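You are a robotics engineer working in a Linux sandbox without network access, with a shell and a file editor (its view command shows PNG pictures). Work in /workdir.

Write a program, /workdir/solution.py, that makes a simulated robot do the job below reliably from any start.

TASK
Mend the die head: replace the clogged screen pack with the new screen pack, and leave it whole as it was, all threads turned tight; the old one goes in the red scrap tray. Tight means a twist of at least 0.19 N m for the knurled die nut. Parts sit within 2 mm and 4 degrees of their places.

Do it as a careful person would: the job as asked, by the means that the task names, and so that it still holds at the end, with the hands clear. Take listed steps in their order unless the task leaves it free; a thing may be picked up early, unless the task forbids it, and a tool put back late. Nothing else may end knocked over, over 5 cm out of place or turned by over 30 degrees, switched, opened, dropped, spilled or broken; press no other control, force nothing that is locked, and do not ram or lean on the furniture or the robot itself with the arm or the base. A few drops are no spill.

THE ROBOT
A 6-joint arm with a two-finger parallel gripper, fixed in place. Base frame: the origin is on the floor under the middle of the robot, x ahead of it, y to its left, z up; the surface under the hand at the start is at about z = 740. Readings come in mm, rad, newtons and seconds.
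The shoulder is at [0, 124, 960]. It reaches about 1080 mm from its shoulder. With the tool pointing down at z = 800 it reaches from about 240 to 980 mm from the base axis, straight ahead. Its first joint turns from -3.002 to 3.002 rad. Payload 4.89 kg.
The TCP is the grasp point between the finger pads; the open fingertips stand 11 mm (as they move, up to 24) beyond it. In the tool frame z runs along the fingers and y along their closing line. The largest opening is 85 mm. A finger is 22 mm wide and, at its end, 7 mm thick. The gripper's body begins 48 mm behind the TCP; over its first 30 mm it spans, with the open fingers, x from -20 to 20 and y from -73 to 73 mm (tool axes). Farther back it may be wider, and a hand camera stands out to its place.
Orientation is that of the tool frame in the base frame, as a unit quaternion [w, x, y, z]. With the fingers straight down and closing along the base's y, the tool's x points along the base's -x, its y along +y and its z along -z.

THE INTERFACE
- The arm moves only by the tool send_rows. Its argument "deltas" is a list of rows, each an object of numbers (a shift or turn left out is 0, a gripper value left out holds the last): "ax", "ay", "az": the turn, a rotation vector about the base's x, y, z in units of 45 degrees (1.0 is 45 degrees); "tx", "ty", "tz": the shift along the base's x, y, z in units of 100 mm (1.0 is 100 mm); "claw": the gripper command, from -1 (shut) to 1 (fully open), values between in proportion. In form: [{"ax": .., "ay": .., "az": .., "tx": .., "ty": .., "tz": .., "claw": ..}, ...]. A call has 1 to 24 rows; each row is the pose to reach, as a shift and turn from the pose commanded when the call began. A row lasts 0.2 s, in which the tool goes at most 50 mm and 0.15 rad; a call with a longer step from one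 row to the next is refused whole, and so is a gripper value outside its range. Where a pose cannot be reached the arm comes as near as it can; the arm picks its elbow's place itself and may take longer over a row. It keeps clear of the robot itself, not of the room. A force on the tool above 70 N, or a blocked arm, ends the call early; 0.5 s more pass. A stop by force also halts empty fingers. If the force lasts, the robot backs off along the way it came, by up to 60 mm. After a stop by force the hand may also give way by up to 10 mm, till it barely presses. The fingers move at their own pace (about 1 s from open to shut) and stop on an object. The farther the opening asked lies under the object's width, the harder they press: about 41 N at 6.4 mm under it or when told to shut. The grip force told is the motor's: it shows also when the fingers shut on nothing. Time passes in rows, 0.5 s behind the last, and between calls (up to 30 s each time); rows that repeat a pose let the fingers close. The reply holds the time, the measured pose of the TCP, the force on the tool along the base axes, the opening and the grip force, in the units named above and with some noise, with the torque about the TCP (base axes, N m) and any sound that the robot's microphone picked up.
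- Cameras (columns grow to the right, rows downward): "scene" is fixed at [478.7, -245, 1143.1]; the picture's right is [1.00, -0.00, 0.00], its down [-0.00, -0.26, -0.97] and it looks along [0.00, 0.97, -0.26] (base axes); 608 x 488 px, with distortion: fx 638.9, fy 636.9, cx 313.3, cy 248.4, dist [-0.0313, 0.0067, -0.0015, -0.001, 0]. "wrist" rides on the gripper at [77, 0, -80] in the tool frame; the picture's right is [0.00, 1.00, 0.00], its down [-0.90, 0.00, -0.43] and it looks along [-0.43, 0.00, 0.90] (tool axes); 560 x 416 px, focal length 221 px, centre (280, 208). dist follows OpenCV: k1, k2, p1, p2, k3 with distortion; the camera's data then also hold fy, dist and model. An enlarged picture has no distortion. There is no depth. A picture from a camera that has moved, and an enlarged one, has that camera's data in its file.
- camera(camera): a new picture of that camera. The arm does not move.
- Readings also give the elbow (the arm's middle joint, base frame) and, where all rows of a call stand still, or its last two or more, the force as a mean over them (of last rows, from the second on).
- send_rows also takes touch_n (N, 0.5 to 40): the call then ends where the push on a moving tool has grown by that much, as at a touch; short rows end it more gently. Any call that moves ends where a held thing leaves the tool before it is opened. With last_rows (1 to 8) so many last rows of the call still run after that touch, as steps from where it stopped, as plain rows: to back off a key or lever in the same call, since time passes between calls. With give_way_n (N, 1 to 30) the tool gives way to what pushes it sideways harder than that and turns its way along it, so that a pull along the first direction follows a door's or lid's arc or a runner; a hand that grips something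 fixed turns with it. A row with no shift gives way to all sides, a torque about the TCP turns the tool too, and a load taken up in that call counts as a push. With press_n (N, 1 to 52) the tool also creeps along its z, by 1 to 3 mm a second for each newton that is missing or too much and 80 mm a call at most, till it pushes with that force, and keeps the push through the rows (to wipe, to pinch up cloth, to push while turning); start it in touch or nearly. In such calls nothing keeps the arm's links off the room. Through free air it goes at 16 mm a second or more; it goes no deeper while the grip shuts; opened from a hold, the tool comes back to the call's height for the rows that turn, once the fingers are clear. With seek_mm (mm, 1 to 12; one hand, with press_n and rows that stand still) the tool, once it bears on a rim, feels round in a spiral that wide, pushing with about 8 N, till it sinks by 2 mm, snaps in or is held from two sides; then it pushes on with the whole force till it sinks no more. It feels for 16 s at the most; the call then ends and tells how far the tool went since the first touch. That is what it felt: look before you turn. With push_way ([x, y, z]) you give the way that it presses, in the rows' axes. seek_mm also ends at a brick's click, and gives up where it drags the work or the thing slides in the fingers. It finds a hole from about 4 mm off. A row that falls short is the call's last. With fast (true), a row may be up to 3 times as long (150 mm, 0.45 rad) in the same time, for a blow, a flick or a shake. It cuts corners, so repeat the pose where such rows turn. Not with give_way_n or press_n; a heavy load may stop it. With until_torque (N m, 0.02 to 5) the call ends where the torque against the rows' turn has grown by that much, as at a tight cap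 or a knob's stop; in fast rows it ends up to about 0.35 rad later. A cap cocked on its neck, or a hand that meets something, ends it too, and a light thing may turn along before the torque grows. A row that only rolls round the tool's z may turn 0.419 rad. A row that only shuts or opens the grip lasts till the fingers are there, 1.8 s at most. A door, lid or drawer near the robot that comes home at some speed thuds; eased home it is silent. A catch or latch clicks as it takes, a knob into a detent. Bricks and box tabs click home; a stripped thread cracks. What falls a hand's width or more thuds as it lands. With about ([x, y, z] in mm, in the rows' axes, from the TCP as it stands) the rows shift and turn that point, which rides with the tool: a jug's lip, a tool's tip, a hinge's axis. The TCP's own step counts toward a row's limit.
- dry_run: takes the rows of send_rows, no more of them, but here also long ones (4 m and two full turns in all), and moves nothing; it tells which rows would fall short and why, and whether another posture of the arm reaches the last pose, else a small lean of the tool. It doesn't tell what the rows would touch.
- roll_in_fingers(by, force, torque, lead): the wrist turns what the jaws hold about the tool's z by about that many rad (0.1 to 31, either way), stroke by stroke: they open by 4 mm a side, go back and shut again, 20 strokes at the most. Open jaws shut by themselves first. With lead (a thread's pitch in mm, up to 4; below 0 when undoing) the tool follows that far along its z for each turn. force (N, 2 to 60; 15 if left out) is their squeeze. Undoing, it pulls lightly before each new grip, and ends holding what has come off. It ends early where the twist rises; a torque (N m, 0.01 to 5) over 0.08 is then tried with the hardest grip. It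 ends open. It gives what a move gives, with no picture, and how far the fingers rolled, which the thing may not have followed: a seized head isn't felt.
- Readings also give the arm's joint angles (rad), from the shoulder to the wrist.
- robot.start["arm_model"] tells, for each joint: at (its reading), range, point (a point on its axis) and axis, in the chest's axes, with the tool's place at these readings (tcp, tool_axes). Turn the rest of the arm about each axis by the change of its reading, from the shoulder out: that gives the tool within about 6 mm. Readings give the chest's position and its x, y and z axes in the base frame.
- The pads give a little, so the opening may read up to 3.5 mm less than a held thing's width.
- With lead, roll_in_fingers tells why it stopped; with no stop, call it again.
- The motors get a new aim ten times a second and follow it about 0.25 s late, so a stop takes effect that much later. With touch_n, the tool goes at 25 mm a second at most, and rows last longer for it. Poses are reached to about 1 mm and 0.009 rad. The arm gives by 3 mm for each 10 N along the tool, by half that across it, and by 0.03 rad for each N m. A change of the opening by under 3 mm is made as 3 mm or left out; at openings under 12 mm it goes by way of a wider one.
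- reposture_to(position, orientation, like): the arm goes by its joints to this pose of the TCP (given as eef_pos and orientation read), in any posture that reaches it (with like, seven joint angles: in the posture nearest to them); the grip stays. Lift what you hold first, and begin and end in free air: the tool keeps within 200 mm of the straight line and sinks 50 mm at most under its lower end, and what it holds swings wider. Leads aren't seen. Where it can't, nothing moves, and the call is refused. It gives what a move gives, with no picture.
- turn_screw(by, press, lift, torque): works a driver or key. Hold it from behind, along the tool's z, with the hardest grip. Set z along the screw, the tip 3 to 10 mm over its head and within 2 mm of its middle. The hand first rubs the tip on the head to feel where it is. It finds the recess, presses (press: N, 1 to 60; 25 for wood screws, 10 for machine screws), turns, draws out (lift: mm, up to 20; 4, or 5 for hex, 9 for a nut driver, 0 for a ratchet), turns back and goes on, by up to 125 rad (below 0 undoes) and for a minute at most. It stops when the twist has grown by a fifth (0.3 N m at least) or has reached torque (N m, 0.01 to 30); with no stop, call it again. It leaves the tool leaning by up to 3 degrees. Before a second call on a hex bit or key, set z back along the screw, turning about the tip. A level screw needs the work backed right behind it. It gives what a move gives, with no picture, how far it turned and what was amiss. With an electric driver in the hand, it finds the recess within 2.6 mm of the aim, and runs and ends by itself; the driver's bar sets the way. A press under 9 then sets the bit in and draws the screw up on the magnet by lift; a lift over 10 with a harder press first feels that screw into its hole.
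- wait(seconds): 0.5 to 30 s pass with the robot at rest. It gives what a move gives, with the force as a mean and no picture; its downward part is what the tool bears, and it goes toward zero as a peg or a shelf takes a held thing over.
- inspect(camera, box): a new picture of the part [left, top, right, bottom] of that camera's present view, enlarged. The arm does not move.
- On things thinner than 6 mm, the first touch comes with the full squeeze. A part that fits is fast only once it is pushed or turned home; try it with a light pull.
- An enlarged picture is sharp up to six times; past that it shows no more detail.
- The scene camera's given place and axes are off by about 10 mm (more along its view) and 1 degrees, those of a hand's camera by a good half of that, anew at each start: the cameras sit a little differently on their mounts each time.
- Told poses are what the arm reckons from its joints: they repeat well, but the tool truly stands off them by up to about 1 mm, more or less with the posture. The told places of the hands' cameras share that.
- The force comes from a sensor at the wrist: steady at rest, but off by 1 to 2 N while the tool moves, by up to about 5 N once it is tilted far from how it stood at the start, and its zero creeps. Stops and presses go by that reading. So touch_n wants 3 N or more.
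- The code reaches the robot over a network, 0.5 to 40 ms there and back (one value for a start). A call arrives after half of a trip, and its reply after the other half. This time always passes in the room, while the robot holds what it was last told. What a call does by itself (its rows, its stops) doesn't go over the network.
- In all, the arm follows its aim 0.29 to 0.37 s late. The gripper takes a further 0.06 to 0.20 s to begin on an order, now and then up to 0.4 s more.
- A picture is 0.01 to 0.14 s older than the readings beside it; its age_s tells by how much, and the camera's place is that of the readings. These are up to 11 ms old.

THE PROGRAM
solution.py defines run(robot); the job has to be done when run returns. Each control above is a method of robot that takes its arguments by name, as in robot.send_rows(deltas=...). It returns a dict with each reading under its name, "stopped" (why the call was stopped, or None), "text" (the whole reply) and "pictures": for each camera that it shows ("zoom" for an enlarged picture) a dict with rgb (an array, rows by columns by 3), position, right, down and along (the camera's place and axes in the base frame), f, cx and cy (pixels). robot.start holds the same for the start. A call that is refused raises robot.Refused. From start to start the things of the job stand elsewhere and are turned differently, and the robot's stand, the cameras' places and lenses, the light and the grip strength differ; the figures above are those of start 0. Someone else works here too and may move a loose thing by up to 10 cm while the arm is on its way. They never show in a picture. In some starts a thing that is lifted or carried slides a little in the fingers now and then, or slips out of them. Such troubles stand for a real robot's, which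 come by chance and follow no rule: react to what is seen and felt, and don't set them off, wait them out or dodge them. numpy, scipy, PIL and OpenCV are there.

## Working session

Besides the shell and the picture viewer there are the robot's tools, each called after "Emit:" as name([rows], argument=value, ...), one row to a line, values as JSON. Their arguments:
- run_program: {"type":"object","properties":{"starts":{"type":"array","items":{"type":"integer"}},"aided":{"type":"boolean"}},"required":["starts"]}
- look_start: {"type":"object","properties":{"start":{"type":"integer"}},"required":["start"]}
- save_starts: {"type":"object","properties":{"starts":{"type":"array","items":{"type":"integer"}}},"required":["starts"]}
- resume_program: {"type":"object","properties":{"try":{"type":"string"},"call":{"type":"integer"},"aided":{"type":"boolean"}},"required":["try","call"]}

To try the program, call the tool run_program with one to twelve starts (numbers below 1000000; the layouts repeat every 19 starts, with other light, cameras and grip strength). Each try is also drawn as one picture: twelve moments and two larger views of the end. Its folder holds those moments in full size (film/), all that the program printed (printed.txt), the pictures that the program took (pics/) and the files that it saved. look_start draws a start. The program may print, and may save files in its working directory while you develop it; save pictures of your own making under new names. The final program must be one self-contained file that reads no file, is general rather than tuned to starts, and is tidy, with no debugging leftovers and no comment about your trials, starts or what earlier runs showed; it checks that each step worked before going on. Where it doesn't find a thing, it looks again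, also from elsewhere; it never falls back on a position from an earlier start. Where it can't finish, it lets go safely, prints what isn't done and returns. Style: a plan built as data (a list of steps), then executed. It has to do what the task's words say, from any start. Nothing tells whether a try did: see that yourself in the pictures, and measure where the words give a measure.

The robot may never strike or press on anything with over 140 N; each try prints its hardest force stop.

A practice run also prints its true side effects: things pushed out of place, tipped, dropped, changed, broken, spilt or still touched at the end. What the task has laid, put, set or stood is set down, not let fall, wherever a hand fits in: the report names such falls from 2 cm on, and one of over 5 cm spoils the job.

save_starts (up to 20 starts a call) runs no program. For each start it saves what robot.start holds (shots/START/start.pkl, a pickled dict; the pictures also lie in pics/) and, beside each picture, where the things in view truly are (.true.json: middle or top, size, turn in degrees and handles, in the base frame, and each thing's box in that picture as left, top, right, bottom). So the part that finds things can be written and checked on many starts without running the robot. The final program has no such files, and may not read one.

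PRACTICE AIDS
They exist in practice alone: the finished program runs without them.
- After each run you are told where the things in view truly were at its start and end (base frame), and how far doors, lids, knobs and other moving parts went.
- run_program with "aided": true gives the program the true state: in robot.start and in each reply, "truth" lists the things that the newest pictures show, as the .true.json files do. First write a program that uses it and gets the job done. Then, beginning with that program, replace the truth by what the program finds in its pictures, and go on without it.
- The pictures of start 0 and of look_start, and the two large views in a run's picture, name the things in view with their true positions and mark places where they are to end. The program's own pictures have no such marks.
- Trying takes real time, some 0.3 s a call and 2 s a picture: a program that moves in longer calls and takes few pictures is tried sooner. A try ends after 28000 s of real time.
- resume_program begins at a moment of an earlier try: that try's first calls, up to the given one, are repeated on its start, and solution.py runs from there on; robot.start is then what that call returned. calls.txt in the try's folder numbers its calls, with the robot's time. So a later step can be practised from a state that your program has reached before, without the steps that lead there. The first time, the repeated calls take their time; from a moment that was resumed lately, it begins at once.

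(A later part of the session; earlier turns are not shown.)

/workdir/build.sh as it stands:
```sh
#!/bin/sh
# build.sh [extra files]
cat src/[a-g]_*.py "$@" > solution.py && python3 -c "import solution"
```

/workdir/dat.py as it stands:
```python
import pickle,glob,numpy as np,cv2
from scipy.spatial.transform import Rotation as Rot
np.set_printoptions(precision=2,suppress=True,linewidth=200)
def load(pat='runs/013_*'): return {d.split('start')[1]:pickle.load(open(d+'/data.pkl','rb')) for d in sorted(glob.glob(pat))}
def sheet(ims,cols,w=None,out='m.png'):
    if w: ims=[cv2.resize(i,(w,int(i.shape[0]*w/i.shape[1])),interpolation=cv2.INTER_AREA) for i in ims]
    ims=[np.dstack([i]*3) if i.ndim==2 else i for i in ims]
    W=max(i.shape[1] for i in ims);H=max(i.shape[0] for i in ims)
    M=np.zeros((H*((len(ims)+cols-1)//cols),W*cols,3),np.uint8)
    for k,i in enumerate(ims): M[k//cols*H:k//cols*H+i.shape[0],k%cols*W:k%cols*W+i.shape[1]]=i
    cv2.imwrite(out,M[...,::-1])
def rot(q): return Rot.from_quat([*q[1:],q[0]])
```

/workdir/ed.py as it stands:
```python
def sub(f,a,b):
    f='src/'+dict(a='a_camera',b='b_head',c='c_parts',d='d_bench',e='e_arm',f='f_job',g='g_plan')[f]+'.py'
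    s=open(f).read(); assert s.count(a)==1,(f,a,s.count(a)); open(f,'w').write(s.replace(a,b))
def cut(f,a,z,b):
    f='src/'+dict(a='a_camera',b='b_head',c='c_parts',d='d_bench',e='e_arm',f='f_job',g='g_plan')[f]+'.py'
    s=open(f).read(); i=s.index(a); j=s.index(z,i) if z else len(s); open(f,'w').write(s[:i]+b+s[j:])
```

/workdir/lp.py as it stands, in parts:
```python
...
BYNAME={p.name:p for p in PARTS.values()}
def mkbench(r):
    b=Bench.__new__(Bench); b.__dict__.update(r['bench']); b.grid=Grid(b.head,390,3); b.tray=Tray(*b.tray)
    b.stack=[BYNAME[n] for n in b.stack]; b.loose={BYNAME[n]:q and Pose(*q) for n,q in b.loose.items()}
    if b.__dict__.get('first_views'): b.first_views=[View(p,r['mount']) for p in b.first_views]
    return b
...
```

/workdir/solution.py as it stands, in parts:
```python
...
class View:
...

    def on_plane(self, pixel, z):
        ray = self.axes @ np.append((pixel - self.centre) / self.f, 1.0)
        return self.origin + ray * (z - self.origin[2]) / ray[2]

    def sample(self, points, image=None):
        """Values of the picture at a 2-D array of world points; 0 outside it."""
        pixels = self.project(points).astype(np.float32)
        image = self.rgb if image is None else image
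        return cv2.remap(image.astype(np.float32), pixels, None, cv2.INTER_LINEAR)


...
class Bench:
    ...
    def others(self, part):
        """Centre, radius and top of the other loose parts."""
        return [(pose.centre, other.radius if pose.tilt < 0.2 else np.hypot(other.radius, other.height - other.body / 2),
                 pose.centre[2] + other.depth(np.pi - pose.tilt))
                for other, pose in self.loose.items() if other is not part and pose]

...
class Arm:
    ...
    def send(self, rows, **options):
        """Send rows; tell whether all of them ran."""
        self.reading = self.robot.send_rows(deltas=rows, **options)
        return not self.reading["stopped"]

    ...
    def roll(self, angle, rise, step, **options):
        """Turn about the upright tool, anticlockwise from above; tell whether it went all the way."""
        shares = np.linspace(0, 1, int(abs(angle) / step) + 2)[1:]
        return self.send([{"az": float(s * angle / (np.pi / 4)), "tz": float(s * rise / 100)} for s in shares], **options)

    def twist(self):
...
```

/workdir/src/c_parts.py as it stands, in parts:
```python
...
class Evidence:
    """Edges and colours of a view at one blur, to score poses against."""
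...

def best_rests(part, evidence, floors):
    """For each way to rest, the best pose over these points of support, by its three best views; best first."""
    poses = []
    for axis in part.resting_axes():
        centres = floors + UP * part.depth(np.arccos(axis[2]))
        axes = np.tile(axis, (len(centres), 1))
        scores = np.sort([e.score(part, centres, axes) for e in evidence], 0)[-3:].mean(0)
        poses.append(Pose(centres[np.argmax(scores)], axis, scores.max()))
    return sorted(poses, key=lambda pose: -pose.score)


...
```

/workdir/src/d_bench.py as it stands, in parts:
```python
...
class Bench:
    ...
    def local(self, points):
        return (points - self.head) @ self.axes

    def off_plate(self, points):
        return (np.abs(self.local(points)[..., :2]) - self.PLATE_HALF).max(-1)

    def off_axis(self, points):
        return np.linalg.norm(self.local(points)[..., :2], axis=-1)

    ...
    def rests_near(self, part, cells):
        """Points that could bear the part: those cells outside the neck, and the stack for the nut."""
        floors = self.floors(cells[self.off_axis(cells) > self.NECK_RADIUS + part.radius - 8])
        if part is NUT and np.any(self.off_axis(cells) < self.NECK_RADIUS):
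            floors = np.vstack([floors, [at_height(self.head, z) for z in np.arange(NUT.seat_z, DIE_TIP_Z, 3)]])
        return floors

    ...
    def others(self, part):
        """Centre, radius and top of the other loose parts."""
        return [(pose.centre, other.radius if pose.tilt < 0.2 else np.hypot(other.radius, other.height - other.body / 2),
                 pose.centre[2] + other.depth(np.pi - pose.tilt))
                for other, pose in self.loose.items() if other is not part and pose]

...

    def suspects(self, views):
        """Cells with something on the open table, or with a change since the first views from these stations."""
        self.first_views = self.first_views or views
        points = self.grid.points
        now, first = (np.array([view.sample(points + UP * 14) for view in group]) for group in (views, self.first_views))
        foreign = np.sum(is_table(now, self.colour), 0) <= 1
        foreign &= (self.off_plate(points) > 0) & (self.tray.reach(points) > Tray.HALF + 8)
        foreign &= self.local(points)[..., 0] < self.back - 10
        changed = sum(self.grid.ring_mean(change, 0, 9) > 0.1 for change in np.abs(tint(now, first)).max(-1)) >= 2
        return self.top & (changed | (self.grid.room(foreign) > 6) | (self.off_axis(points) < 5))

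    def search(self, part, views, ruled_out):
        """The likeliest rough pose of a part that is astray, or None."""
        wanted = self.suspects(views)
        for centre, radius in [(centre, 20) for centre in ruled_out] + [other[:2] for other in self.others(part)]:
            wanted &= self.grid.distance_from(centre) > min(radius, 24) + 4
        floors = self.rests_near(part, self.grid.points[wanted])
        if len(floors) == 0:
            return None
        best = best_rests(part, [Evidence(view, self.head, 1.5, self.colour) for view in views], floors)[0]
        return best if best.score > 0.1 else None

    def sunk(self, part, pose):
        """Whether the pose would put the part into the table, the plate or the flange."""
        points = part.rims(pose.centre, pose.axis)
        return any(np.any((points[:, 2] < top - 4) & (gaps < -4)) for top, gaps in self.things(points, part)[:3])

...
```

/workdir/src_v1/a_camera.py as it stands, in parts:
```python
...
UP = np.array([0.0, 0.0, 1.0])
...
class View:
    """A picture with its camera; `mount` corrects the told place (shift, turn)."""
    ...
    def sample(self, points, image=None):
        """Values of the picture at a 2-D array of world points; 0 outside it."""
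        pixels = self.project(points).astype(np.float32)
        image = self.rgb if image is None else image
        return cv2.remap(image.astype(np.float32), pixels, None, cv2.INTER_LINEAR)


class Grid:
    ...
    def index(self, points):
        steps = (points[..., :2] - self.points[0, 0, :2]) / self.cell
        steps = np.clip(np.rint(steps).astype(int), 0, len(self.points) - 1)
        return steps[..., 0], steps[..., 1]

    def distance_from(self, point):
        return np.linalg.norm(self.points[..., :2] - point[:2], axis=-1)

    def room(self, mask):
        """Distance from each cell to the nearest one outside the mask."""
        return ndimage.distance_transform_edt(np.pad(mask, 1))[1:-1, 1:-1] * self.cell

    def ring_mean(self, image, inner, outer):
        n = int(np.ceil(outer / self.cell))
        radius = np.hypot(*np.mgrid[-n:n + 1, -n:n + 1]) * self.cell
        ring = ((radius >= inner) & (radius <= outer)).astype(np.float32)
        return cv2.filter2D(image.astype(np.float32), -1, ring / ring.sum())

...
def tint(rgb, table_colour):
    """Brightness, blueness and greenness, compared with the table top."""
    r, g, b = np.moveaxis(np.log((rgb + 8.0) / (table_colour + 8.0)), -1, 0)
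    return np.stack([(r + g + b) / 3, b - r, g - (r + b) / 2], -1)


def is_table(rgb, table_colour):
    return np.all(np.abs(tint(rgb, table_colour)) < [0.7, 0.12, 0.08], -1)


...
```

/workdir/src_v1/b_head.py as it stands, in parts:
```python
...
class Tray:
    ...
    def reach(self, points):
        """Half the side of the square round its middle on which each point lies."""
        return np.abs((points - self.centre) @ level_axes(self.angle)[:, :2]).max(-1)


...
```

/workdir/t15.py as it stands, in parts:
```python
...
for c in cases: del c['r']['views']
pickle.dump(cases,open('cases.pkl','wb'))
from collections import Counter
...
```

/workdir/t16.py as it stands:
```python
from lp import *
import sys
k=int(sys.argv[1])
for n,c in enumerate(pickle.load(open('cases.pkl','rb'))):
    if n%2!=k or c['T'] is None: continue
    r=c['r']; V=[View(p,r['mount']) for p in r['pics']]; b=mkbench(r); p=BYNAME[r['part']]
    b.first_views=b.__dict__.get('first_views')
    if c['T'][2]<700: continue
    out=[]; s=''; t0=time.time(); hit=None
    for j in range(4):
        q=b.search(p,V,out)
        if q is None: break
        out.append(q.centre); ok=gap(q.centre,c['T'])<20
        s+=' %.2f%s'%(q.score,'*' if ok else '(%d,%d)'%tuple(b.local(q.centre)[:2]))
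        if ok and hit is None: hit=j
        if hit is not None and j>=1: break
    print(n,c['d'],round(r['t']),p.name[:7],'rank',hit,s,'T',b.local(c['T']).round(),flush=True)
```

```bash
cd /workdir; kill -- -$(cat /tmp/bash_jobs.1000/b6f039d5cac3/pid); cat /tmp/a0 /tmp/a1 | sort -n > /tmp/base.txt; tail -22 /tmp/base.txt
python3 - <<'E'
from ed import *
sub('d', """        changed = sum(self.grid.ring_mean(change, 0, 9) > 0.1 for change in np.abs(tint(now, first)).max(-1)) >= 2
""", """        nearest = np.clip(now, ndimage.minimum_filter(first, (1, 3, 3, 1)), ndimage.maximum_filter(first, (1, 3, 3, 1)))
        changed = sum(self.grid.ring_mean(change, 0, 9) > 0.1 for change in np.abs(tint(now, nearest)).max(-1)) >= 2
""")
E
cat > t17.py <<'E'
from lp import *
ims=[]
for n,c in enumerate(pickle.load(open('cases.pkl','rb'))):
    r=c['r']
    if not r['bench'].get('first_views'): continue
    V=[View(p,r['mount']) for p in r['pics']]; b=mkbench(r); p=BYNAME[r['part']]
    now,first=(np.array([v.sample(b.grid.points+UP*14) for v in g]) for g in (V,b.first_views))
    near=np.clip(now, ndimage.minimum_filter(first, (1, 3, 3, 1)), ndimage.maximum_filter(first, (1, 3, 3, 1)))
    ch=np.array([b.grid.ring_mean(x,0,9) for x in np.abs(tint(now,near)).max(-1)])
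    ch0=np.array([b.grid.ring_mean(x,0,9) for x in np.abs(tint(now,first)).max(-1)])
    i=b.grid.index(c['T']); m=b.suspects(V)
    print(n,c['d'][4:],round(r['t']),p.name[:7],b.local(c['T']).round(),np.sort(ch[:,i[0],i[1]])[::-1],m[i],m.sum(),(b.top&((ch0>.1).sum(0)>=2)).sum())
E
OMP_NUM_THREADS=1 python3 t17.py
```

```text
19 020_start4013 573 clogged rank 0  0.49* T [ 5. 84.  6.]
20 020_start4013 631 clogged rank 0  0.55* T [ 55. 104.   6.]
21 020_start4015 39 new scr rank 0  0.59* 0.23(-112,351) T [-97. -56.   6.]
22 020_start4015 299 die nut rank 0  0.44* 0.22(-23,-31) T [-18. 102.  23.]
23 020_start4015 563 die nut rank 0  0.58* 0.21(-23,-31) T [ -10. -134.   37.]
24 020_start4015 1009 brass d rank 0  0.57* 0.14(-57,90) T [-81.  96.   5.]
25 020_start4016 96 new scr rank 0  0.59* 0.15(-107,341) T [-64. -94.   6.]
26 020_start4016 382 brass d rank 0  0.41* 0.14(-42,51) T [-16.  51.  16.]
27 020_start4016 474 brass d rank 0  0.59* T [-99.  33.   5.]
28 020_start4016 725 new scr rank 0  0.59* 0.35(78,44) T [-63. -73.   6.]
29 020_start4016 826 new scr rank 0  0.58* 0.32(76,67) T [ -80. -139.    6.]
30 020_start4016 960 new scr rank 0  0.54* 0.34(78,-155) T [-60.  26.  11.]
31 020_start4017 40 new scr rank 0  0.58* 0.17(-12,371) T [  -3. -143.    6.]
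32 020_start4017 694 new scr rank 0  0.58* 0.43(92,111) T [ -17. -141.    6.]
33 020_start4018 42 new scr rank 0  0.62* 0.19(-106,347) T [ -45. -105.    6.]
34 020_start4018 296 die nut rank 0  0.51* 0.23(-8,135) T [ 11. 151.  23.]
35 020_start4018 436 die nut rank 0  0.47* 0.23(-114,84) T [-101.  107.   23.]
36 020_start4018 648 die nut rank 0  0.47* 0.23(-133,99) T [-101.  107.   23.]
37 020_start4018 900 die nut rank 0  0.40* 0.24(-135,97) T [-137.  123.   23.]
39 020_start4018 1132 die nut rank 0  0.58* 0.21(-19,40) T [  8. 128.  35.]
41 020_start4019 68 new scr rank 0  0.60* 0.20(-99,324) T [ -14. -189.    6.]
43 020_start4019 670 new scr rank 0  0.59* 0.32(89,33) T [ 27. 109.   6.]
2 start4004 274 die nut [-104.    1.   24.] [0.32 0.31 0.28 0.27 0.23] True 2068 2695
3 start4004 482 die nut [-100. -110.   37.] [0.64 0.48 0.47 0.35 0.31] True 2686 5377
4 start4004 877 flow co [ -51. -204.    8.] [1.03 1.02 0.94 0.55 0.54] True 7378 15339
7 start4006 363 flow co [-83.  49.   8.] [0.72 0.7  0.68 0.47 0.45] True 2829 3623
13 start4011 559 breaker [-94. -50.   7.] [0.31 0.3  0.3  0.3  0.29] True 3753 4974
14 start4011 639 breaker [-94. -50.   7.] [0.31 0.3  0.3  0.3  0.29] True 3731 5076
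18 start4013 406 breaker [-87. -63.   7.] [0.31 0.29 0.29 0.27 0.24] True 3366 4892
19 start4013 573 clogged [ 5. 84.  6.] [0.7  0.61 0.57 0.53 0.2 ] True 3922 8047
20 start4013 631 clogged [ 55. 104.   6.] [0.71 0.68 0.66 0.65 0.57] True 3586 4876
22 start4015 299 die nut [-18. 102.  23.] [0.92 0.49 0.48 0.44 0.18] True 4467 5371
23 start4015 563 die nut [ -10. -134.   37.] [1.52 0.75 0.71 0.68 0.6 ] True 5810 7442
24 start4015 1009 brass d [-81.  96.   5.] [0.69 0.66 0.59 0.52 0.49] True 5447 6742
26 start4016 382 brass d [-16.  51.  16.] [1.64 1.46 1.44 1.1  0.68] True 2491 3272
27 start4016 474 brass d [-99.  33.   5.] [1.66 1.5  1.49 1.46 1.2 ] True 2465 3277
28 start4016 725 new scr [-63. -73.   6.] [0.33 0.32 0.27 0.25 0.24] True 4254 7935
29 start4016 826 new scr [ -80. -139.    6.] [0.45 0.4  0.36 0.36 0.35] True 4005 5225
30 start4016 960 new scr [-60.  26.  11.] [0.5  0.46 0.42 0.41 0.36] True 3985 7519
32 start4017 694 new scr [ -17. -141.    6.] [0.27 0.17 0.08 0.03 0.01] True 4633 9796
34 start4018 296 die nut [ 11. 151.  23.] [0.43 0.39 0.34 0.32 0.27] True 4384 6983
35 start4018 436 die nut [-101.  107.   23.] [0.39 0.39 0.37 0.34 0.32] True 6470 11912
36 start4018 648 die nut [-101.  107.   23.] [0.39 0.38 0.38 0.34 0.33] True 5724 9859
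37 start4018 900 die nut [-137.  123.   23.] [0.41 0.37 0.36 0.34 0.04] True 5216 8580
38 start4018 1041 die nut [  8. 128.  35.] [2.33 0.69 0.6  0.54 0.43] True 10474 16344
39 start4018 1132 die nut [  8. 128.  35.] [2.37 0.62 0.62 0.57 0.48] True 5140 7744
40 start4018 1224 die nut [  8. 128.  35.] [2.39 0.61 0.61 0.59 0.55] True 4727 7251
42 start4019 551 new scr [-40. -35.  20.] [0.85 0.72 0.65 0.48 0.47] True 3912 5348
43 start4019 670 new scr [ 27. 109.   6.] [0.44 0.44 0.4  0.37 0.34] True 3847 5338
44 start4019 802 new scr [ 43. 158.  11.] [0.38 0.34 0.33 0.31 0.29] True 4033 6408
45 start4019 930 new scr [  35. -145.    6.] [0.48 0.44 0.41 0.38 0.36] True 4370 9638
47 start4020 626 flow co [-32. 340.  14.] [1.47 1.47 1.26 0.   0.  ] True 3435 6647
48 start4020 848 flow co [-32. 340.  14.] [1.42 1.39 1.28 0.   0.  ] True 3159 5652
50 start4021 696 breaker [-90. -34.  12.] [0.34 0.31 0.29 0.29 0.28] True 3021 3796
51 start4021 803 breaker [-102. -133.   12.] [0.36 0.33 0.31 0.31 0.3 ] True 3864 6458
53 start4013 669 brass d [-45.  43.  16.] [1.63 1.57 1.29 1.07 0.79] True 3083 7658
54 start4013 886 die nut [-98. -19.  24.] [0.39 0.37 0.33 0.32 0.31] True 2277 3215
55 start4013 1100 die nut [ -43. -140.   37.] [0.65 0.61 0.54 0.46 0.44] True 5186 11928
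56 start4013 1241 die nut [-103.    8.   24.] [0.41 0.38 0.36 0.35 0.3 ] True 2364 3383
57 start4013 1454 die nut [ -43. -140.   37.] [0.64 0.62 0.59 0.54 0.44] True 2367 4269
59 start4015 286 die nut [-20. 102.  24.] [0.94 0.55 0.55 0.54 0.26] True 5122 7216
60 start4015 510 die nut [ -10. -135.   37.] [1.59 0.62 0.61 0.59 0.58] True 5850 7186
61 start4015 1011 die nut [-106.  -90.   37.] [0.66 0.56 0.45 0.41 0.36] True 5669 6471
63 start4016 311 brass d [13. 84. 16.] [1.93 1.73 1.33 1.09 1.04] True 4098 6509
64 start4016 401 brass d [-98. -32.  16.] [1.74 1.74 1.37 1.36 1.31] True 5510 8615
65 start4016 482 brass d [-101.   52.    5.] [1.67 1.57 1.53 1.42 1.2 ] True 4203 6955
66 start4016 678 clogged [-17.  76.  11.] [0.76 0.72 0.65 0.59 0.19] True 4968 6846
67 start4016 834 new scr [-10.  55.  14.] [0.78 0.67 0.41 0.37 0.35] True 5539 8598
69 start4018 357 flow co [-5. 99.  8.] [0.83 0.81 0.78 0.62 0.62] True 3116 6268
70 start4018 544 breaker [-74. -21.  14.] [0.45 0.43 0.41 0.4  0.38] True 2990 6887
71 start4018 656 breaker [-106.  -75.   16.] [0.97 0.59 0.46 0.4  0.3 ] True 3045 4942
72 start4018 832 breaker [-106.  -75.   16.] [0.79 0.62 0.5  0.41 0.3 ] True 3231 7175
73 start4018 1013 breaker [-106.  -75.   16.] [0.9  0.52 0.44 0.4  0.32] True 6470 13579
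74 start4018 1243 breaker [-106.  -75.   16.] [0.94 0.57 0.46 0.38 0.31] True 3722 6068
75 start4018 1478 breaker [-106.  -75.   16.] [0.89 0.56 0.42 0.39 0.33] True 6020 9790
77 start4020 615 flow co [  7. 201.   8.] [0.91 0.86 0.63 0.49 0.36] True 3136 5431
79 start4021 617 breaker [-126.  -99.   12.] [0.35 0.33 0.32 0.31 0.05] True 5488 9301
80 start4021 729 breaker [ -98. -173.   15.] [1.11 1.03 0.77 0.32 0.28] True 3890 6302
81 start4021 841 breaker [ -80. -115.    7.] [0.32 0.32 0.31 0.3  0.28] True 3313 4191
82 start4021 1031 breaker [-132. -161.    7.] [0.61 0.34 0.31 0.31 0.27] True 4375 7260
84 start4022 310 brass d [-35.  39.  21.] [1.52 1.41 1.24 1.17 0.97] True 2629 3295
85 start4022 384 brass d [-99.  19.   5.] [1.68 1.54 1.47 1.47 1.19] True 2581 3725
86 start4022 522 breaker [-3. 85.  7.] [1.04 0.26 0.25 0.22 0.2 ] True 3668 7624
87 start4022 655 clogged [45. 76. 11.] [0.89 0.83 0.82 0.8  0.79] True 3730 5461
88 start4022 884 flow co [ -47. -155.    8.] [0.8  0.61 0.61 0.51 0.44] True 3508 8081
```

```bash
cd /workdir; cat > t18.py <<'E'
from lp import *
ims=[]; C=pickle.load(open('cases.pkl','rb'))
for n in (71,73,4,38,32,45):
    c=C[n]; r=c['r']
    V=[View(p,r['mount']) for p in r['pics']]; b=mkbench(r); p=BYNAME[r['part']]
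    now,first=(np.array([v.sample(b.grid.points+UP*14) for v in g]) for g in (V,b.first_views))
    near=np.clip(now, ndimage.minimum_filter(first, (1, 3, 3, 1)), ndimage.maximum_filter(first, (1, 3, 3, 1)))
    ch=np.sort([b.grid.ring_mean(x,0,9) for x in np.abs(tint(now,near)).max(-1)],0)[-2]
    im=np.dstack([np.clip(ch*600,0,255),(ch>.1)*90,(ch>.16)*200]).astype(np.uint8); im[~b.top]//=4
    i=b.grid.index(c['T']); cv2.circle(im,(int(i[1]),int(i[0])),9,(0,255,0))
    ims.append(cv2.resize(im[::-1,::-1],(400,400)))
    print(n,[(v.origin-f.origin).round(1) for v,f in zip(V,b.first_views)],[np.median(tint(a,f)[(a.min(-1)>0)&(f.min(-1)>0)&b.free],0) for a,f in zip(now,first)][:3])
sheet(ims,3)
E
OMP_NUM_THREADS=1 python3 t18.py
```

```text
71 [array([-2.1, -0.8, -0.6]), array([0.8, 0.5, 0.1]), array([-0.5, -0.6,  0. ]), array([ 0.2, -0.7,  0.6]), array([ 0.4,  0. , -0.3])] [array([ 0.07, -0.  , -0.  ], dtype=float32), array([ 0.01, -0.  ,  0.  ], dtype=float32), array([ 0.05,  0.  , -0.  ], dtype=float32)]
73 [array([-0.4, -0.5, -0.4]), array([ 0.6, -0.1, -0.2]), array([ 0.3, -0.2, -0.5]), array([ 0.2, -0.7,  0.4]), array([ 0.7,  0.3, -0.2])] [array([0.01, 0.  , 0.  ], dtype=float32), array([ 0.11, -0.  , -0.  ], dtype=float32), array([ 0.01,  0.  , -0.  ], dtype=float32)]
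4 [array([-1.5, -0.9,  0.2]), array([1.2, 1.2, 0.2]), array([-0.1, -1. ,  0.3]), array([ 0.7,  0.8, -0.1]), array([ 0.7, -0.7,  0.2])] [array([-0.09, -0.  , -0.  ], dtype=float32), array([ 0.06, -0.  ,  0.  ], dtype=float32), array([-0.01,  0.  ,  0.  ], dtype=float32)]
38 [array([-0.9, -0.8,  0.7]), array([ 1.2,  0.3, -1. ]), array([-0.3,  0.3,  0.3]), array([ 2. , -0.7, -0.3]), array([-0.7,  1. ,  0.2])] [array([-0.06,  0.  ,  0.  ], dtype=float32), array([0.11, 0.  , 0.  ], dtype=float32), array([0.01, 0.  , 0.  ], dtype=float32)]
32 [array([ 0.6, -0.4,  0.2]), array([-0.5,  0.7, -0.3]), array([-0.4, -0.6, -0.9]), array([-1.7, -0.4, -0.3]), array([ 0.6, -0. ,  0.1])] [array([0.01, 0.  , 0.  ], dtype=float32), array([-0.12,  0.  ,  0.  ], dtype=float32), array([ 0.05,  0.  , -0.  ], dtype=float32)]
45 [array([-0.2,  0.3, -0.7]), array([ 0.8, -0.7,  1. ]), array([-0.4,  0.4, -0.4]), array([-1.1, -0.1,  0.1]), array([-0.4, -0.7, -0.5])] [array([-0.02,  0.  , -0.  ], dtype=float32), array([ 0.06, -0.  , -0.  ], dtype=float32), array([-0.03,  0.  , -0.  ], dtype=float32)]
```

View /workdir/m.png

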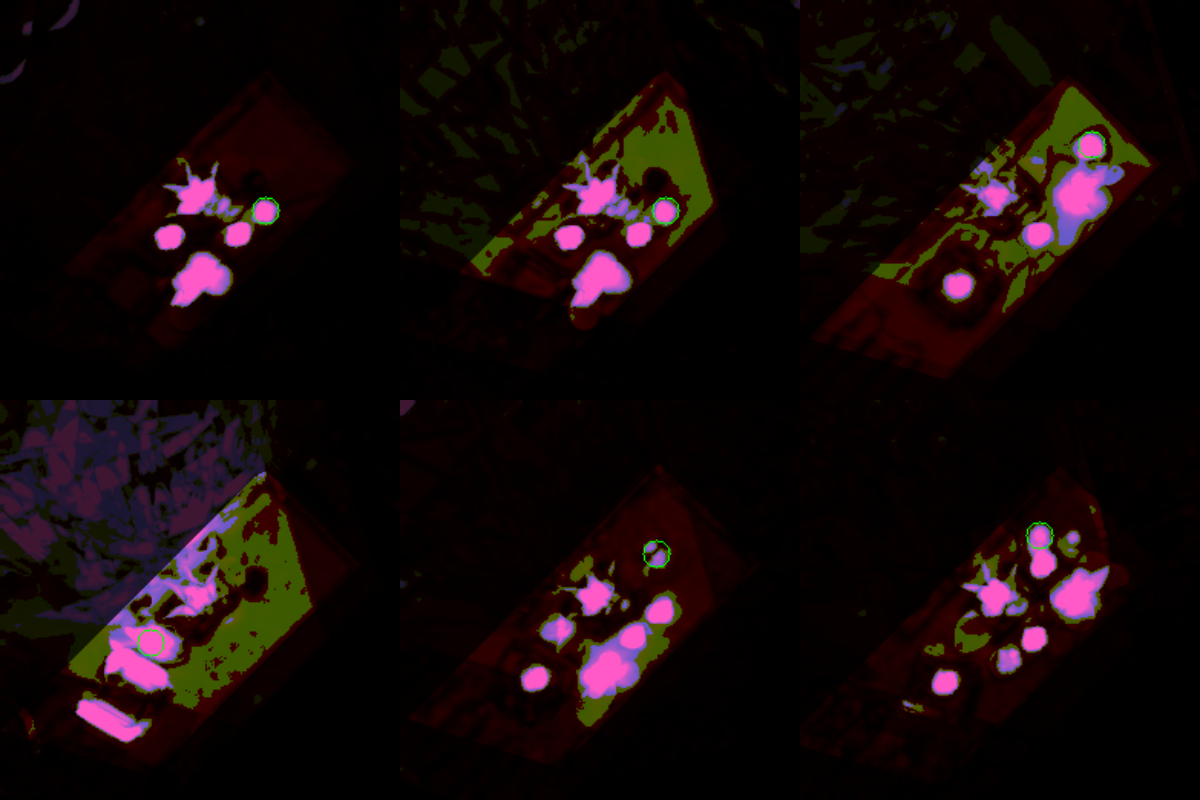

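```bash
cd /workdir; python3 - <<'E'
from ed import *
cut('d','    def suspects(self, views):','    def search(self', '''    def chart(self, view):
        """The view on the grid, at a small part's height, with its exposure evened out."""
        rgb = view.sample(self.grid.points + UP * 14)
        return rgb * self.colour / np.median(rgb[self.free & (rgb[..., 0] > 0)], 0)

    def suspects(self, views):
        """Cells with something on the open table, or with a change since the first views from these stations."""
        self.first_views = self.first_views or views
        points = self.grid.points
        now, first = (np.array([self.chart(view) for view in group]) for group in (views, self.first_views))
        foreign = np.sum(is_table(now, self.colour), 0) <= 1
        foreign &= (self.off_plate(points) > 0) & (self.tray.reach(points) > Tray.HALF + 8)
        foreign &= self.local(points)[..., 0] < self.back - 10
        low, high = ndimage.minimum_filter(first, (1, 3, 3, 1)), ndimage.maximum_filter(first, (1, 3, 3, 1))
        changes = np.abs(tint(now, np.clip(now, low, high))).max(-1)
        changed = sum(self.grid.ring_mean(change, 0, 9) > 0.13 for change in changes) >= 2
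        return self.top & (changed | (self.grid.room(foreign) > 6) | (self.off_axis(points) < 5))

''')
E
cat > t17.py <<'E'
from lp import *
cv2.setNumThreads(1)
o=[]
for n,c in enumerate(pickle.load(open('cases.pkl','rb'))):
    r=c['r']
    V=[View(p,r['mount']) for p in r['pics']]; b=mkbench(r); p=BYNAME[r['part']]; b.first_views=b.__dict__.get('first_views')
    i=b.grid.index(c['T']); m=b.suspects(V)
    o.append('%d:%d/%.0f'%(n,m.sum(),b.grid.room(m)[i]))
print(' '.join(o))
E
OMP_NUM_THREADS=1 timeout 500 python3 t17.py
```

```text
0:74/6 1:372/8 2:1926/42 3:2291/34 4:2626/23 5:332/9 6:344/6 7:2424/23 8:338/8 9:336/9 10:546/9 11:290/9 12:277/9 13:3326/23 14:3322/21 15:321/9 16:189/9 17:271/9 18:2809/18 19:3009/21 20:3013/18 21:297/9 22:4190/43 23:4924/38 24:4921/31 25:466/9 26:2129/22 27:2158/23 28:3277/15 29:3429/18 30:3343/18 31:344/9 32:2968/9 33:354/8 34:3419/40 35:3965/45 36:3958/45 37:3905/40 38:3891/36 39:3864/34 40:3863/33 41:406/9 42:3132/16 43:3230/17 44:3389/22 45:3335/17 46:328/7 47:2690/23 48:2696/23 49:320/9 50:2696/19 51:2769/21 52:217/9 53:2333/23 54:2002/42 55:2005/34 56:2060/45 57:2039/34 58:301/9 59:4704/44 60:5491/39 61:5287/38 62:566/9 63:3195/22 64:3217/21 65:3249/23 66:4334/21 67:4671/21 68:308/8 69:2347/21 70:2597/20 71:2725/22 72:2746/22 73:2771/22 74:2960/21 75:3288/22 76:335/7 77:2657/19 78:320/9 79:2819/23 80:2791/21 81:2760/19 82:3196/18 83:371/7 84:2116/23 85:2097/24 86:2721/21 87:2982/21 88:2617/20 89:374/8
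```

```bash
cd /workdir; sed -i 's/^k=int(sys.argv\[1\])/k=int(sys.argv[1]); cv2.setNumThreads(1); S=[44,47,50,51,53,63,64,66,67,70,71,72,73,74,75,79,80,82,84,86,87,32]/; s/if n%2!=k or/if n not in S[k::2] or/' t16.py; export OMP_NUM_THREADS=1 OPENBLAS_NUM_THREADS=1; time (timeout 560 python3 t16.py 0 > /tmp/a0 2>&1 & timeout 560 python3 t16.py 1 > /tmp/a1 2>&1; wait); cat /tmp/a0 /tmp/a1 | sort -n
```

```text
32 020_start4017 694 new scr rank 0  0.58* 0.22(87,18) T [ -17. -141.    6.]
44 020_start4019 802 new scr rank 0  0.63* 0.26(89,-12) T [ 43. 158.  11.]
47 020_start4020 626 flow co rank 0  0.57* 0.23(-48,-23) T [-32. 340.  14.]
50 020_start4021 696 breaker rank 0  0.61* 0.30(-48,-19) T [-90. -34.  12.]
51 020_start4021 803 breaker rank 0  0.59* 0.29(-48,-15) T [-102. -133.   12.]
53 022_start4013 669 brass d rank 0  0.41* 0.16(-63,29) T [-45.  43.  16.]
63 022_start4016 311 brass d rank 0  0.40* 0.17(36,91) T [13. 84. 16.]
64 022_start4016 401 brass d rank 0  0.44* 0.21(-116,-18) T [-98. -32.  16.]
66 022_start4016 678 clogged rank 0  0.56* T [-17.  76.  11.]
67 022_start4016 834 new scr rank 0  0.59* 0.26(72,-4) T [-10.  55.  14.]
70 022_start4018 544 breaker rank 0  0.47* 0.32(59,-29) T [-74. -21.  14.]
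71 022_start4018 656 breaker rank 1  0.33(-48,-14) 0.33* T [-106.  -75.   16.]
72 022_start4018 832 breaker rank 0  0.33* 0.32(57,-27) T [-106.  -75.   16.]
73 022_start4018 1013 breaker rank 1  0.33(-48,-10) 0.32* T [-106.  -75.   16.]
74 022_start4018 1243 breaker rank 1  0.37(80,-203) 0.34* T [-106.  -75.   16.]
75 022_start4018 1478 breaker rank 3  0.37(85,-105) 0.34(-48,-10) 0.34(89,-207) 0.33* T [-106.  -75.   16.]
79 022_start4021 617 breaker rank 0  0.55* 0.30(-48,-23) T [-126.  -99.   12.]
80 022_start4021 729 breaker rank 0  0.35* 0.30(-48,-19) T [ -98. -173.   15.]
82 022_start4021 1031 breaker rank 0  0.50* 0.32(-19,108) T [-132. -161.    7.]
84 022_start4022 310 brass d rank 0  0.37* 0.11(-35,74) T [-35.  39.  21.]
86 022_start4022 522 breaker rank 0  0.50* 0.35(-48,-6) T [-3. 85.  7.]
87 022_start4022 655 clogged rank 0  0.61* T [45. 76. 11.]
real	6m43.816s
user	10m28.065s
sys	2m17.059s
```

```bash
cd /workdir; python3 - <<'E'
from ed import *
sub('c','def best_rests(part, evidence, floors):','def best_rests(part, evidence, floors, weights=1.0):')
sub('c','for e in evidence], 0)[-3:].mean(0)','for e in evidence], 0)[-3:].mean(0) * weights')
sub('d','''"""Cells with something on the open table, or with a change since the first views from these stations."""''','''"""A weight for each cell: most for a thing on the open table, less for a change since the first views."""''')
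sub('d','''        return self.top & (changed | (self.grid.room(foreign) > 6) | (self.off_axis(points) < 5))
''','''        return self.top * np.select([self.grid.room(foreign) > 6, changed | (self.off_axis(points) < 5)], [1.3, 1.0])
''')
cut('d','        wanted = self.suspects(views)','    def sunk','''        weights = self.suspects(views)
        for centre, radius in [(centre, 20) for centre in ruled_out] + [other[:2] for other in self.others(part)]:
            weights *= self.grid.distance_from(centre) > min(radius, 24) + 4
        floors = self.rests_near(part, self.grid.points[weights > 0])
        if len(floors) == 0:
            return None
        evidence = [Evidence(view, self.head, 1.5, self.colour) for view in views]
        best = best_rests(part, evidence, floors, weights[self.grid.index(floors)])[0]
        return best if best.score > 0.1 else None

''')
E
grep -h "^ *[0-9.]* examine" runs/022_start40{13,15,16,20,21,22}/log.txt | sed 's/Pose(\[[^]]*\] tilt [0-9]* az [-0-9]* s [0-9.*]*)) ->//' | cut -c1-120
sed -i 's/S=\[[0-9,]*\]/S=[71,73,74,75,80,53,84,70,66,86]/' t16.py; export OMP_NUM_THREADS=1 OPENBLAS_NUM_THREADS=1; (timeout 500 python3 t16.py 0 > /tmp/a0 2>&1 & timeout 500 python3 t16.py 1 > /tmp/a1 2>&1; wait); cat /tmp/a0 /tmp/a1 | sort -n
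```

```text
  45.9 examine (new screen pack (  )  Pose([726.2 494.1 746. ] tilt 0 az 0 s 0.66*1.00)
 676.2 examine (brass die (  )  Pose([627.6 596.1 755.7] tilt 0 az -114 s 0.59*0.96)
 921.1 examine (die nut (  )  Pose([633.2 513.8 763.2] tilt 90 az -124 s 0.38*0.97)
 955.4 examine (die nut (  )  Pose([633.3 514.2 762.3] tilt 90 az -124 s 0.40*0.98)
 990.0 examine (die nut (  )  Pose([618.5 480.  776.2] tilt 174 az 170 s 0.12*0.95)
1024.5 examine (die nut (  )  Pose([633.2 556.6 763.2] tilt 90 az 123 s 0.10*0.99)
1134.2 examine (die nut (  )  Pose([757.8 467.9 777. ] tilt 0 az 0 s 0.50*0.95)
1277.5 examine (die nut (  )  Pose([609.3 529.7 763.2] tilt 90 az -139 s 0.42*0.98)
1311.9 examine (die nut (  )  Pose([609.1 530.  763.2] tilt 90 az -139 s 0.43*0.99)
1346.9 examine (die nut (  )  Pose([708.  553.  771.2] tilt 90 az -142 s 0.16*1.00)
1381.3 examine (die nut (  )  Pose([609.7 529.8 763.2] tilt 90 az 42 s 0.39*0.99)
1487.9 examine (die nut (  )  Pose([758.6 467.4 777. ] tilt 0 az 0 s 0.49*0.95)
  46.4 examine (new screen pack (  )  Pose([590.6 488.1 746. ] tilt 0 az 0 s 0.59*1.00)
 322.1 examine (die nut (  )  Pose([534.2 653.4 763.2] tilt 90 az 122 s 0.44*0.95)
 356.9 examine (die nut (  )  Pose([534.7 653.8 763.2] tilt 90 az 121 s 0.45*0.95)
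 392.3 examine (die nut (  )  Pose([634.7 549.4 771.2] tilt 90 az -140 s 0.14*1.00)
 427.0 examine (die nut (  )  Pose([573.1 612.  771.2] tilt 90 az -134 s 0.14*1.00)
 544.9 examine (die nut (  )  Pose([707.2 492.9 777. ] tilt 0 az 0 s 0.48*0.99)
1046.4 examine (die nut (  )  Pose([607.6 457.5 777. ] tilt 0 az 0 s 0.51*0.99)
  48.5 examine (new screen pack (  )  Pose([711.8 484.5 746. ] tilt 0 az 0 s 0.64*1.00)
 319.4 examine (brass die (  )  Pose([639.2 665.1 756.3] tilt 111 az 131 s 0.48*0.94)
 407.6 examine (brass die (  )  Pose([643.  504.5 756.3] tilt 111 az 165 s 0.45*0.99)
 489.1 examine (brass die (  )  Pose([582.  561.4 745. ] tilt 0 az 0 s 0.66*0.99)
 687.2 examine (clogged screen pack (  )  Pose([623.7 638.  751. ] tilt 180 az -9 s 0.65*0.71)
 869.9 examine (new screen pack (  )  Pose([643.7 628.2 754. ] tilt 0 az 0 s 0.62*1.00)
  46.3 examine (new screen pack (  )  Pose([746.1 564.  746. ] tilt 0 az 0 s 0.66*1.00)
 636.1 examine (flow cone (  )  Pose([516.7 779.1 748. ] tilt 0 az 0 s 0.79*0.99)
  47.8 examine (new screen pack (  )  Pose([608.  648.3 746. ] tilt 0 az 0 s 0.60*1.00)
 652.2 examine (breaker plate (  )  Pose([670.5 438.5 752. ] tilt 180 az -5 s 0.56*1.00)
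 763.9 examine (breaker plate (  )  Pose([741.7 405.2 754.9] tilt 89 az -46 s 0.49*0.99)
 875.8 examine (breaker plate (  )  Pose([714.5 459.3 747. ] tilt 0 az 0 s 0.69*1.00)
1065.5 examine (breaker plate (  )  Pose([709.4 390.  747. ] tilt 0 az 0 s 0.60*1.00)
  46.9 examine (new screen pack (  )  Pose([790. 423. 746.] tilt 0 az 0 s 0.65*1.00)
 317.1 examine (brass die (  )  Pose([603.  564.6 760.6] tilt 20 az 175 s 0.61*0.97)
 390.5 examine (brass die (  )  Pose([571.9 504.7 745. ] tilt 0 az 0 s 0.66*0.99)
 558.1 examine (breaker plate (  )  Pose([593.3 619.8 747. ] tilt 0 az 0 s 0.73*1.00)
 663.1 examine (clogged screen pack (  )  Pose([632.9 647.3 751. ] tilt 180 az -6 s 0.63*0.85)
 916.2 examine (flow cone (  )  Pose([732.1 419.2 748. ] tilt 0 az 0 s 0.75*0.97)
53 022_start4013 669 brass d rank 0  0.41* 0.16(-63,29) T [-45.  43.  16.]
66 022_start4016 678 clogged rank 0  0.72* T [-17.  76.  11.]
70 022_start4018 544 breaker rank 0  0.61* 0.32(59,-29) T [-74. -21.  14.]
71 022_start4018 656 breaker rank 0  0.43* 0.33(-48,-14) T [-106.  -75.   16.]
73 022_start4018 1013 breaker rank 0  0.42* 0.33(-48,-10) T [-106.  -75.   16.]
74 022_start4018 1243 breaker rank 0  0.44* 0.37(80,-203) T [-106.  -75.   16.]
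75 022_start4018 1478 breaker rank 0  0.44* 0.37(85,-105) T [-106.  -75.   16.]
80 022_start4021 729 breaker rank 0  0.45* 0.30(-48,-19) T [ -98. -173.   15.]
84 022_start4022 310 brass d rank 0  0.37* 0.11(-35,74) T [-35.  39.  21.]
86 022_start4022 522 breaker rank 0  0.64* 0.35(-48,-6) T [-3. 85.  7.]
```

```bash
cd /workdir; ./build.sh; awk 'length>120{print FILENAME": "FNR": "length}' src/*.py; python3 - <<'E'
import ast,re,collections
s=open('solution.py').read(); t=ast.parse(s)
names=set()
for n in ast.walk(t):
    if isinstance(n,(ast.FunctionDef,ast.ClassDef)): names.add(n.name)
    elif isinstance(n,ast.Name) and isinstance(n.ctx,ast.Store): names.add(n.id)
    elif isinstance(n,ast.Attribute) and isinstance(n.ctx,ast.Store): names.add(n.attr)
    elif isinstance(n,ast.arg): names.add(n.arg)
    elif isinstance(n,ast.alias): names.add(n.asname or n.name)
print([n for n in names if len(re.findall(r'\b'+re.escape(n)+r'\b',s))<2])
E
wc solution.py
```

```text
src/d_bench.py: 65: 121
src/e_arm.py: 208: 122
['on_plane']
 1351  7271 62006 solution.py
```

```bash
cd /workdir; python3 - <<'E'
from ed import *
cut('a','    def on_plane','    def sample','')
sub('d','''        return [(pose.centre, other.radius if pose.tilt < 0.2 else np.hypot(other.radius, other.height - other.body / 2),
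''','''        return [(pose.centre, np.hypot(other.radius, (other.height - other.body / 2) * (pose.tilt > 0.2)),
''')
sub('e','''        return self.send([{"az": float(s * angle / (np.pi / 4)), "tz": float(s * rise / 100)} for s in shares], **options)
''','''        rows = [{"az": float(share * angle / (np.pi / 4)), "tz": float(share * rise / 100)} for share in shares]
        return self.send(rows, **options)
''')
E
./build.sh; awk 'length>120{print FILENAME": "FNR": "length}' solution.py; tail -5 solution.py; cp -r src src_v2
```

```text
    if steps := open_steps(job):
        attempt(job, "withdraw", Job.withdraw)
        print("NOT DONE:", "; ".join(step.text for step in steps))
    else:
        print("done: the die head is whole, with the new screen pack in it")
```

Emit:
run_program(starts=[5001,5002,5003,5004,5005,5006,5007,5008,5009,5010])

```text
start 5001: the program ran to its end; ended at 992 s after 586 calls; force stops 0; side effects: none; picture: runs/023_start5001/film.png
truly, at the start (base frame, mm): new screen pack middle [728.0, 494.0, 748.0], turned 27.0 degrees; brass die middle [690.0, 596.0, 848.0], turned -45.0 degrees; knurled die nut middle [690.0, 596.0, 811.0], turned -45.0 degrees; die scrap top [549.0, 685.0, 744.0], turned -74.0 degrees
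truly, at the end (base frame, mm): brass die middle [690.0, 597.0, 848.0], turned -49.0 degrees; knurled die nut middle [690.0, 596.0, 811.0], turned 120.0 degrees; clogged screen pack middle [547.0, 684.0, 752.0], turned -74.0 degrees; die scrap top [549.0, 685.0, 744.0], turned -74.0 degrees; red scrap tray middle [549.0, 685.0, 755.0], turned -74.0 degrees; die head leaflet middle [843.0, 708.0, 873.0], turned -47.0 degrees
take off the breaker plate: a move was stopped: stopped in row 2: the held thing left the tool; the commanded pose is now the measured one
nut tightened to 0.49 N m
done: the die head is whole, with the new screen pack in it

start 5002: the program ran to its end; ended at 1111 s after 664 calls; force stops 0; side effects: none; picture: runs/023_start5002/film.png
truly, at the start (base frame, mm): new screen pack middle [518.0, 652.0, 748.0], turned 0.0 degrees; brass die middle [620.0, 596.0, 848.0], turned -45.0 degrees; knurled die nut middle [620.0, 596.0, 811.0], turned -45.0 degrees; die scrap top [452.0, 742.0, 744.0], turned -43.0 degrees
truly, at the end (base frame, mm): brass die middle [620.0, 596.0, 848.0], turned -46.0 degrees; knurled die nut middle [620.0, 596.0, 811.0], turned 128.0 degrees; clogged screen pack middle [452.0, 742.0, 752.0], turned -43.0 degrees; die scrap top [452.0, 742.0, 744.0], turned -43.0 degrees; die head leaflet middle [766.0, 705.0, 873.0], turned -48.0 degrees; red scrap tray middle [452.0, 742.0, 755.0], turned -43.0 degrees
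seat the die nut: the die nut met something on its way down
seat the die nut: the die nut is no longer where it was seen
nut tightened to 0.59 N m
done: the die head is whole, with the new screen pack in it

start 5003: the program ran to its end; ended at 1033 s after 600 calls; force stops 0; side effects: none; picture: runs/023_start5003/film.png
truly, at the start (base frame, mm): new screen pack middle [591.0, 489.0, 748.0], turned 60.0 degrees; brass die middle [620.0, 596.0, 848.0], turned -45.0 degrees; knurled die nut middle [620.0, 596.0, 811.0], turned -45.0 degrees; die scrap top [468.0, 651.0, 744.0], turned -29.0 degrees; red scrap tray middle [468.0, 651.0, 755.0], turned -29.0 degrees
truly, at the end (base frame, mm): brass die middle [620.0, 596.0, 848.0], turned -30.0 degrees; knurled die nut middle [620.0, 596.0, 811.0], turned 119.0 degrees; clogged screen pack middle [467.0, 651.0, 752.0], turned -30.0 degrees; die scrap top [468.0, 651.0, 744.0], turned -29.0 degrees; red scrap tray middle [468.0, 651.0, 755.0], turned -29.0 degrees; die head leaflet middle [758.0, 703.0, 873.0], turned -42.0 degrees
seat the new screen pack: a move was stopped: stopped in row 11: the force on the tool changed by as much as was asked; the commanded pose now lies on the row's line, as far along as the tool got
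nut tightened to 0.42 N m
done: the die head is whole, with the new screen pack in it

start 5004: the program ran to its end; ended at 1084 s after 650 calls; force stops 0; side effects: none; picture: runs/023_start5004/film.png
truly, at the start (base frame, mm): new screen pack middle [712.0, 484.0, 748.0], turned 1.0 degrees; brass die middle [690.0, 596.0, 848.0], turned -45.0 degrees; knurled die nut middle [690.0, 596.0, 811.0], turned -45.0 degrees; die scrap top [552.0, 694.0, 744.0], turned -58.0 degrees
truly, at the end (base frame, mm): brass die middle [691.0, 596.0, 848.0], turned -50.0 degrees; knurled die nut middle [690.0, 596.0, 811.0], turned 137.0 degrees; clogged screen pack middle [550.0, 695.0, 752.0], turned -69.0 degrees; die scrap top [551.0, 696.0, 744.0], turned -56.0 degrees; die head leaflet middle [821.0, 697.0, 873.0], turned -49.0 degrees; red scrap tray middle [551.0, 696.0, 755.0], turned -56.0 degrees
put the clogged screen pack in the scrap tray: a move was stopped: stopped in row 6: the held thing left the tool; the commanded pose is now the measured one
seat the flow cone: the flow cone is no longer where it was seen
nut tightened to 0.73 N m
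done: the die head is whole, with the new screen pack in it

start 5005: the program ran to its end; ended at 856 s after 545 calls; force stops 0; side effects: none; picture: runs/023_start5005/film.png
truly, at the start (base frame, mm): new screen pack middle [649.0, 565.0, 748.0], turned -84.0 degrees; brass die middle [549.0, 667.0, 848.0], turned -45.0 degrees; knurled die nut middle [549.0, 667.0, 811.0], turned -45.0 degrees; die scrap top [392.0, 804.0, 744.0], turned -31.0 degrees
truly, at the end (base frame, mm): brass die middle [549.0, 667.0, 848.0], turned -44.0 degrees; knurled die nut middle [549.0, 667.0, 811.0], turned 149.0 degrees; clogged screen pack middle [393.0, 804.0, 752.0], turned -31.0 degrees; die scrap top [392.0, 804.0, 744.0], turned -31.0 degrees; die head leaflet middle [713.0, 772.0, 873.0], turned -43.0 degrees; red scrap tray middle [392.0, 804.0, 755.0], turned -31.0 degrees
nut tightened to 0.50 N m
done: the die head is whole, with the new screen pack in it

start 5006: the program ran to its end; ended at 903 s after 550 calls; force stops 0; side effects: none; picture: runs/023_start5006/film.png
truly, at the start (base frame, mm): new screen pack middle [626.0, 455.0, 748.0], turned -31.0 degrees; brass die middle [584.0, 561.0, 848.0], turned -45.0 degrees; knurled die nut middle [584.0, 561.0, 811.0], turned -45.0 degrees; die scrap top [409.0, 705.0, 744.0], turned -34.0 degrees; red scrap tray middle [409.0, 705.0, 755.0], turned -34.0 degrees
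truly, at the end (base frame, mm): brass die middle [584.0, 562.0, 848.0], turned -75.0 degrees; knurled die nut middle [584.0, 561.0, 811.0], turned 150.0 degrees; clogged screen pack middle [409.0, 705.0, 752.0], turned -34.0 degrees; die scrap top [409.0, 705.0, 744.0], turned -34.0 degrees; die head leaflet middle [742.0, 653.0, 873.0], turned -46.0 degrees; red scrap tray middle [409.0, 705.0, 755.0], turned -34.0 degrees
nut tightened to 0.61 N m
done: the die head is whole, with the new screen pack in it

start 5007: the program ran to its end; ended at 878 s after 554 calls; force stops 0; side effects: none; picture: runs/023_start5007/film.png
truly, at the start (base frame, mm): new screen pack middle [673.0, 524.0, 748.0], turned -156.0 degrees; brass die middle [549.0, 667.0, 848.0], turned -45.0 degrees; knurled die nut middle [549.0, 667.0, 811.0], turned -45.0 degrees
truly, at the end (base frame, mm): brass die middle [550.0, 667.0, 848.0], turned -48.0 degrees; knurled die nut middle [549.0, 667.0, 811.0], turned 151.0 degrees; clogged screen pack middle [386.0, 780.0, 752.0], turned -21.0 degrees; die scrap top [386.0, 781.0, 744.0], turned -21.0 degrees; die head leaflet middle [701.0, 781.0, 873.0], turned -42.0 degrees; red scrap tray middle [386.0, 781.0, 755.0], turned -21.0 degrees
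nut tightened to 0.47 N m
done: the die head is whole, with the new screen pack in it

start 5008: the program ran to its end; ended at 896 s after 556 calls; force stops 0; side effects: none; picture: runs/023_start5008/film.png
truly, at the start (base frame, mm): new screen pack middle [747.0, 564.0, 748.0], turned 80.0 degrees; brass die middle [655.0, 632.0, 848.0], turned -45.0 degrees; knurled die nut middle [655.0, 632.0, 811.0], turned -45.0 degrees; die scrap top [445.0, 740.0, 744.0], turned -59.0 degrees
truly, at the end (base frame, mm): new screen pack middle [655.0, 632.0, 796.0], turned -116.0 degrees; brass die middle [656.0, 632.0, 848.0], turned -45.0 degrees; knurled die nut middle [655.0, 632.0, 811.0], turned 150.0 degrees; clogged screen pack middle [446.0, 740.0, 752.0], turned -59.0 degrees; die scrap top [445.0, 740.0, 744.0], turned -59.0 degrees; die head leaflet middle [786.0, 739.0, 873.0], turned -46.0 degrees; red scrap tray middle [445.0, 740.0, 755.0], turned -59.0 degrees
nut tightened to 0.59 N m
done: the die head is whole, with the new screen pack in it

start 5009: the program ran to its end; ended at 1391 s after 837 calls; force stops 0; side effects: none; picture: runs/023_start5009/film.png
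truly, at the start (base frame, mm): new screen pack middle [608.0, 648.0, 748.0], turned 46.0 degrees; brass die middle [690.0, 597.0, 848.0], turned -45.0 degrees; knurled die nut middle [690.0, 597.0, 811.0], turned -45.0 degrees; die scrap top [549.0, 715.0, 744.0], turned -45.0 degrees
truly, at the end (base frame, mm): new screen pack middle [690.0, 597.0, 796.0], turned 34.0 degrees; brass die middle [690.0, 597.0, 848.0], turned -45.0 degrees; knurled die nut middle [690.0, 597.0, 811.0], turned 137.0 degrees; clogged screen pack middle [530.0, 745.0, 752.0], turned -26.0 degrees; die scrap top [530.0, 744.0, 744.0], turned -26.0 degrees; die head leaflet middle [831.0, 711.0, 873.0], turned -47.0 degrees; red scrap tray middle [530.0, 744.0, 755.0], turned -26.0 degrees
take off the breaker plate: a move was stopped: stopped in row 6: the held thing left the tool; the commanded pose is now the measured one
seat the flow cone: a move was stopped: stopped in row 3: the held thing left the tool; the commanded pose is now the measured one
nut tightened to 0.53 N m
done: the die head is whole, with the new screen pack in it

start 5010: the program ran to its end; ended at 1032 s after 611 calls; force stops 0; side effects: none; picture: runs/023_start5010/film.png
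truly, at the start (base frame, mm): new screen pack middle [790.0, 423.0, 748.0], turned 82.0 degrees; brass die middle [655.0, 561.0, 848.0], turned -45.0 degrees; knurled die nut middle [655.0, 561.0, 811.0], turned -45.0 degrees; die scrap top [501.0, 613.0, 744.0], turned -24.0 degrees; red scrap tray middle [501.0, 613.0, 755.0], turned -24.0 degrees
truly, at the end (base frame, mm): brass die middle [655.0, 561.0, 848.0], turned -46.0 degrees; knurled die nut middle [655.0, 561.0, 811.0], turned 133.0 degrees; clogged screen pack middle [501.0, 613.0, 752.0], turned -24.0 degrees; die scrap top [501.0, 613.0, 744.0], turned -24.0 degrees; red scrap tray middle [501.0, 613.0, 755.0], turned -24.0 degrees; die head leaflet middle [823.0, 669.0, 873.0], turned -46.0 degrees
nut tightened to 0.47 N m
done: the die head is whole, with the new screen pack in it
```

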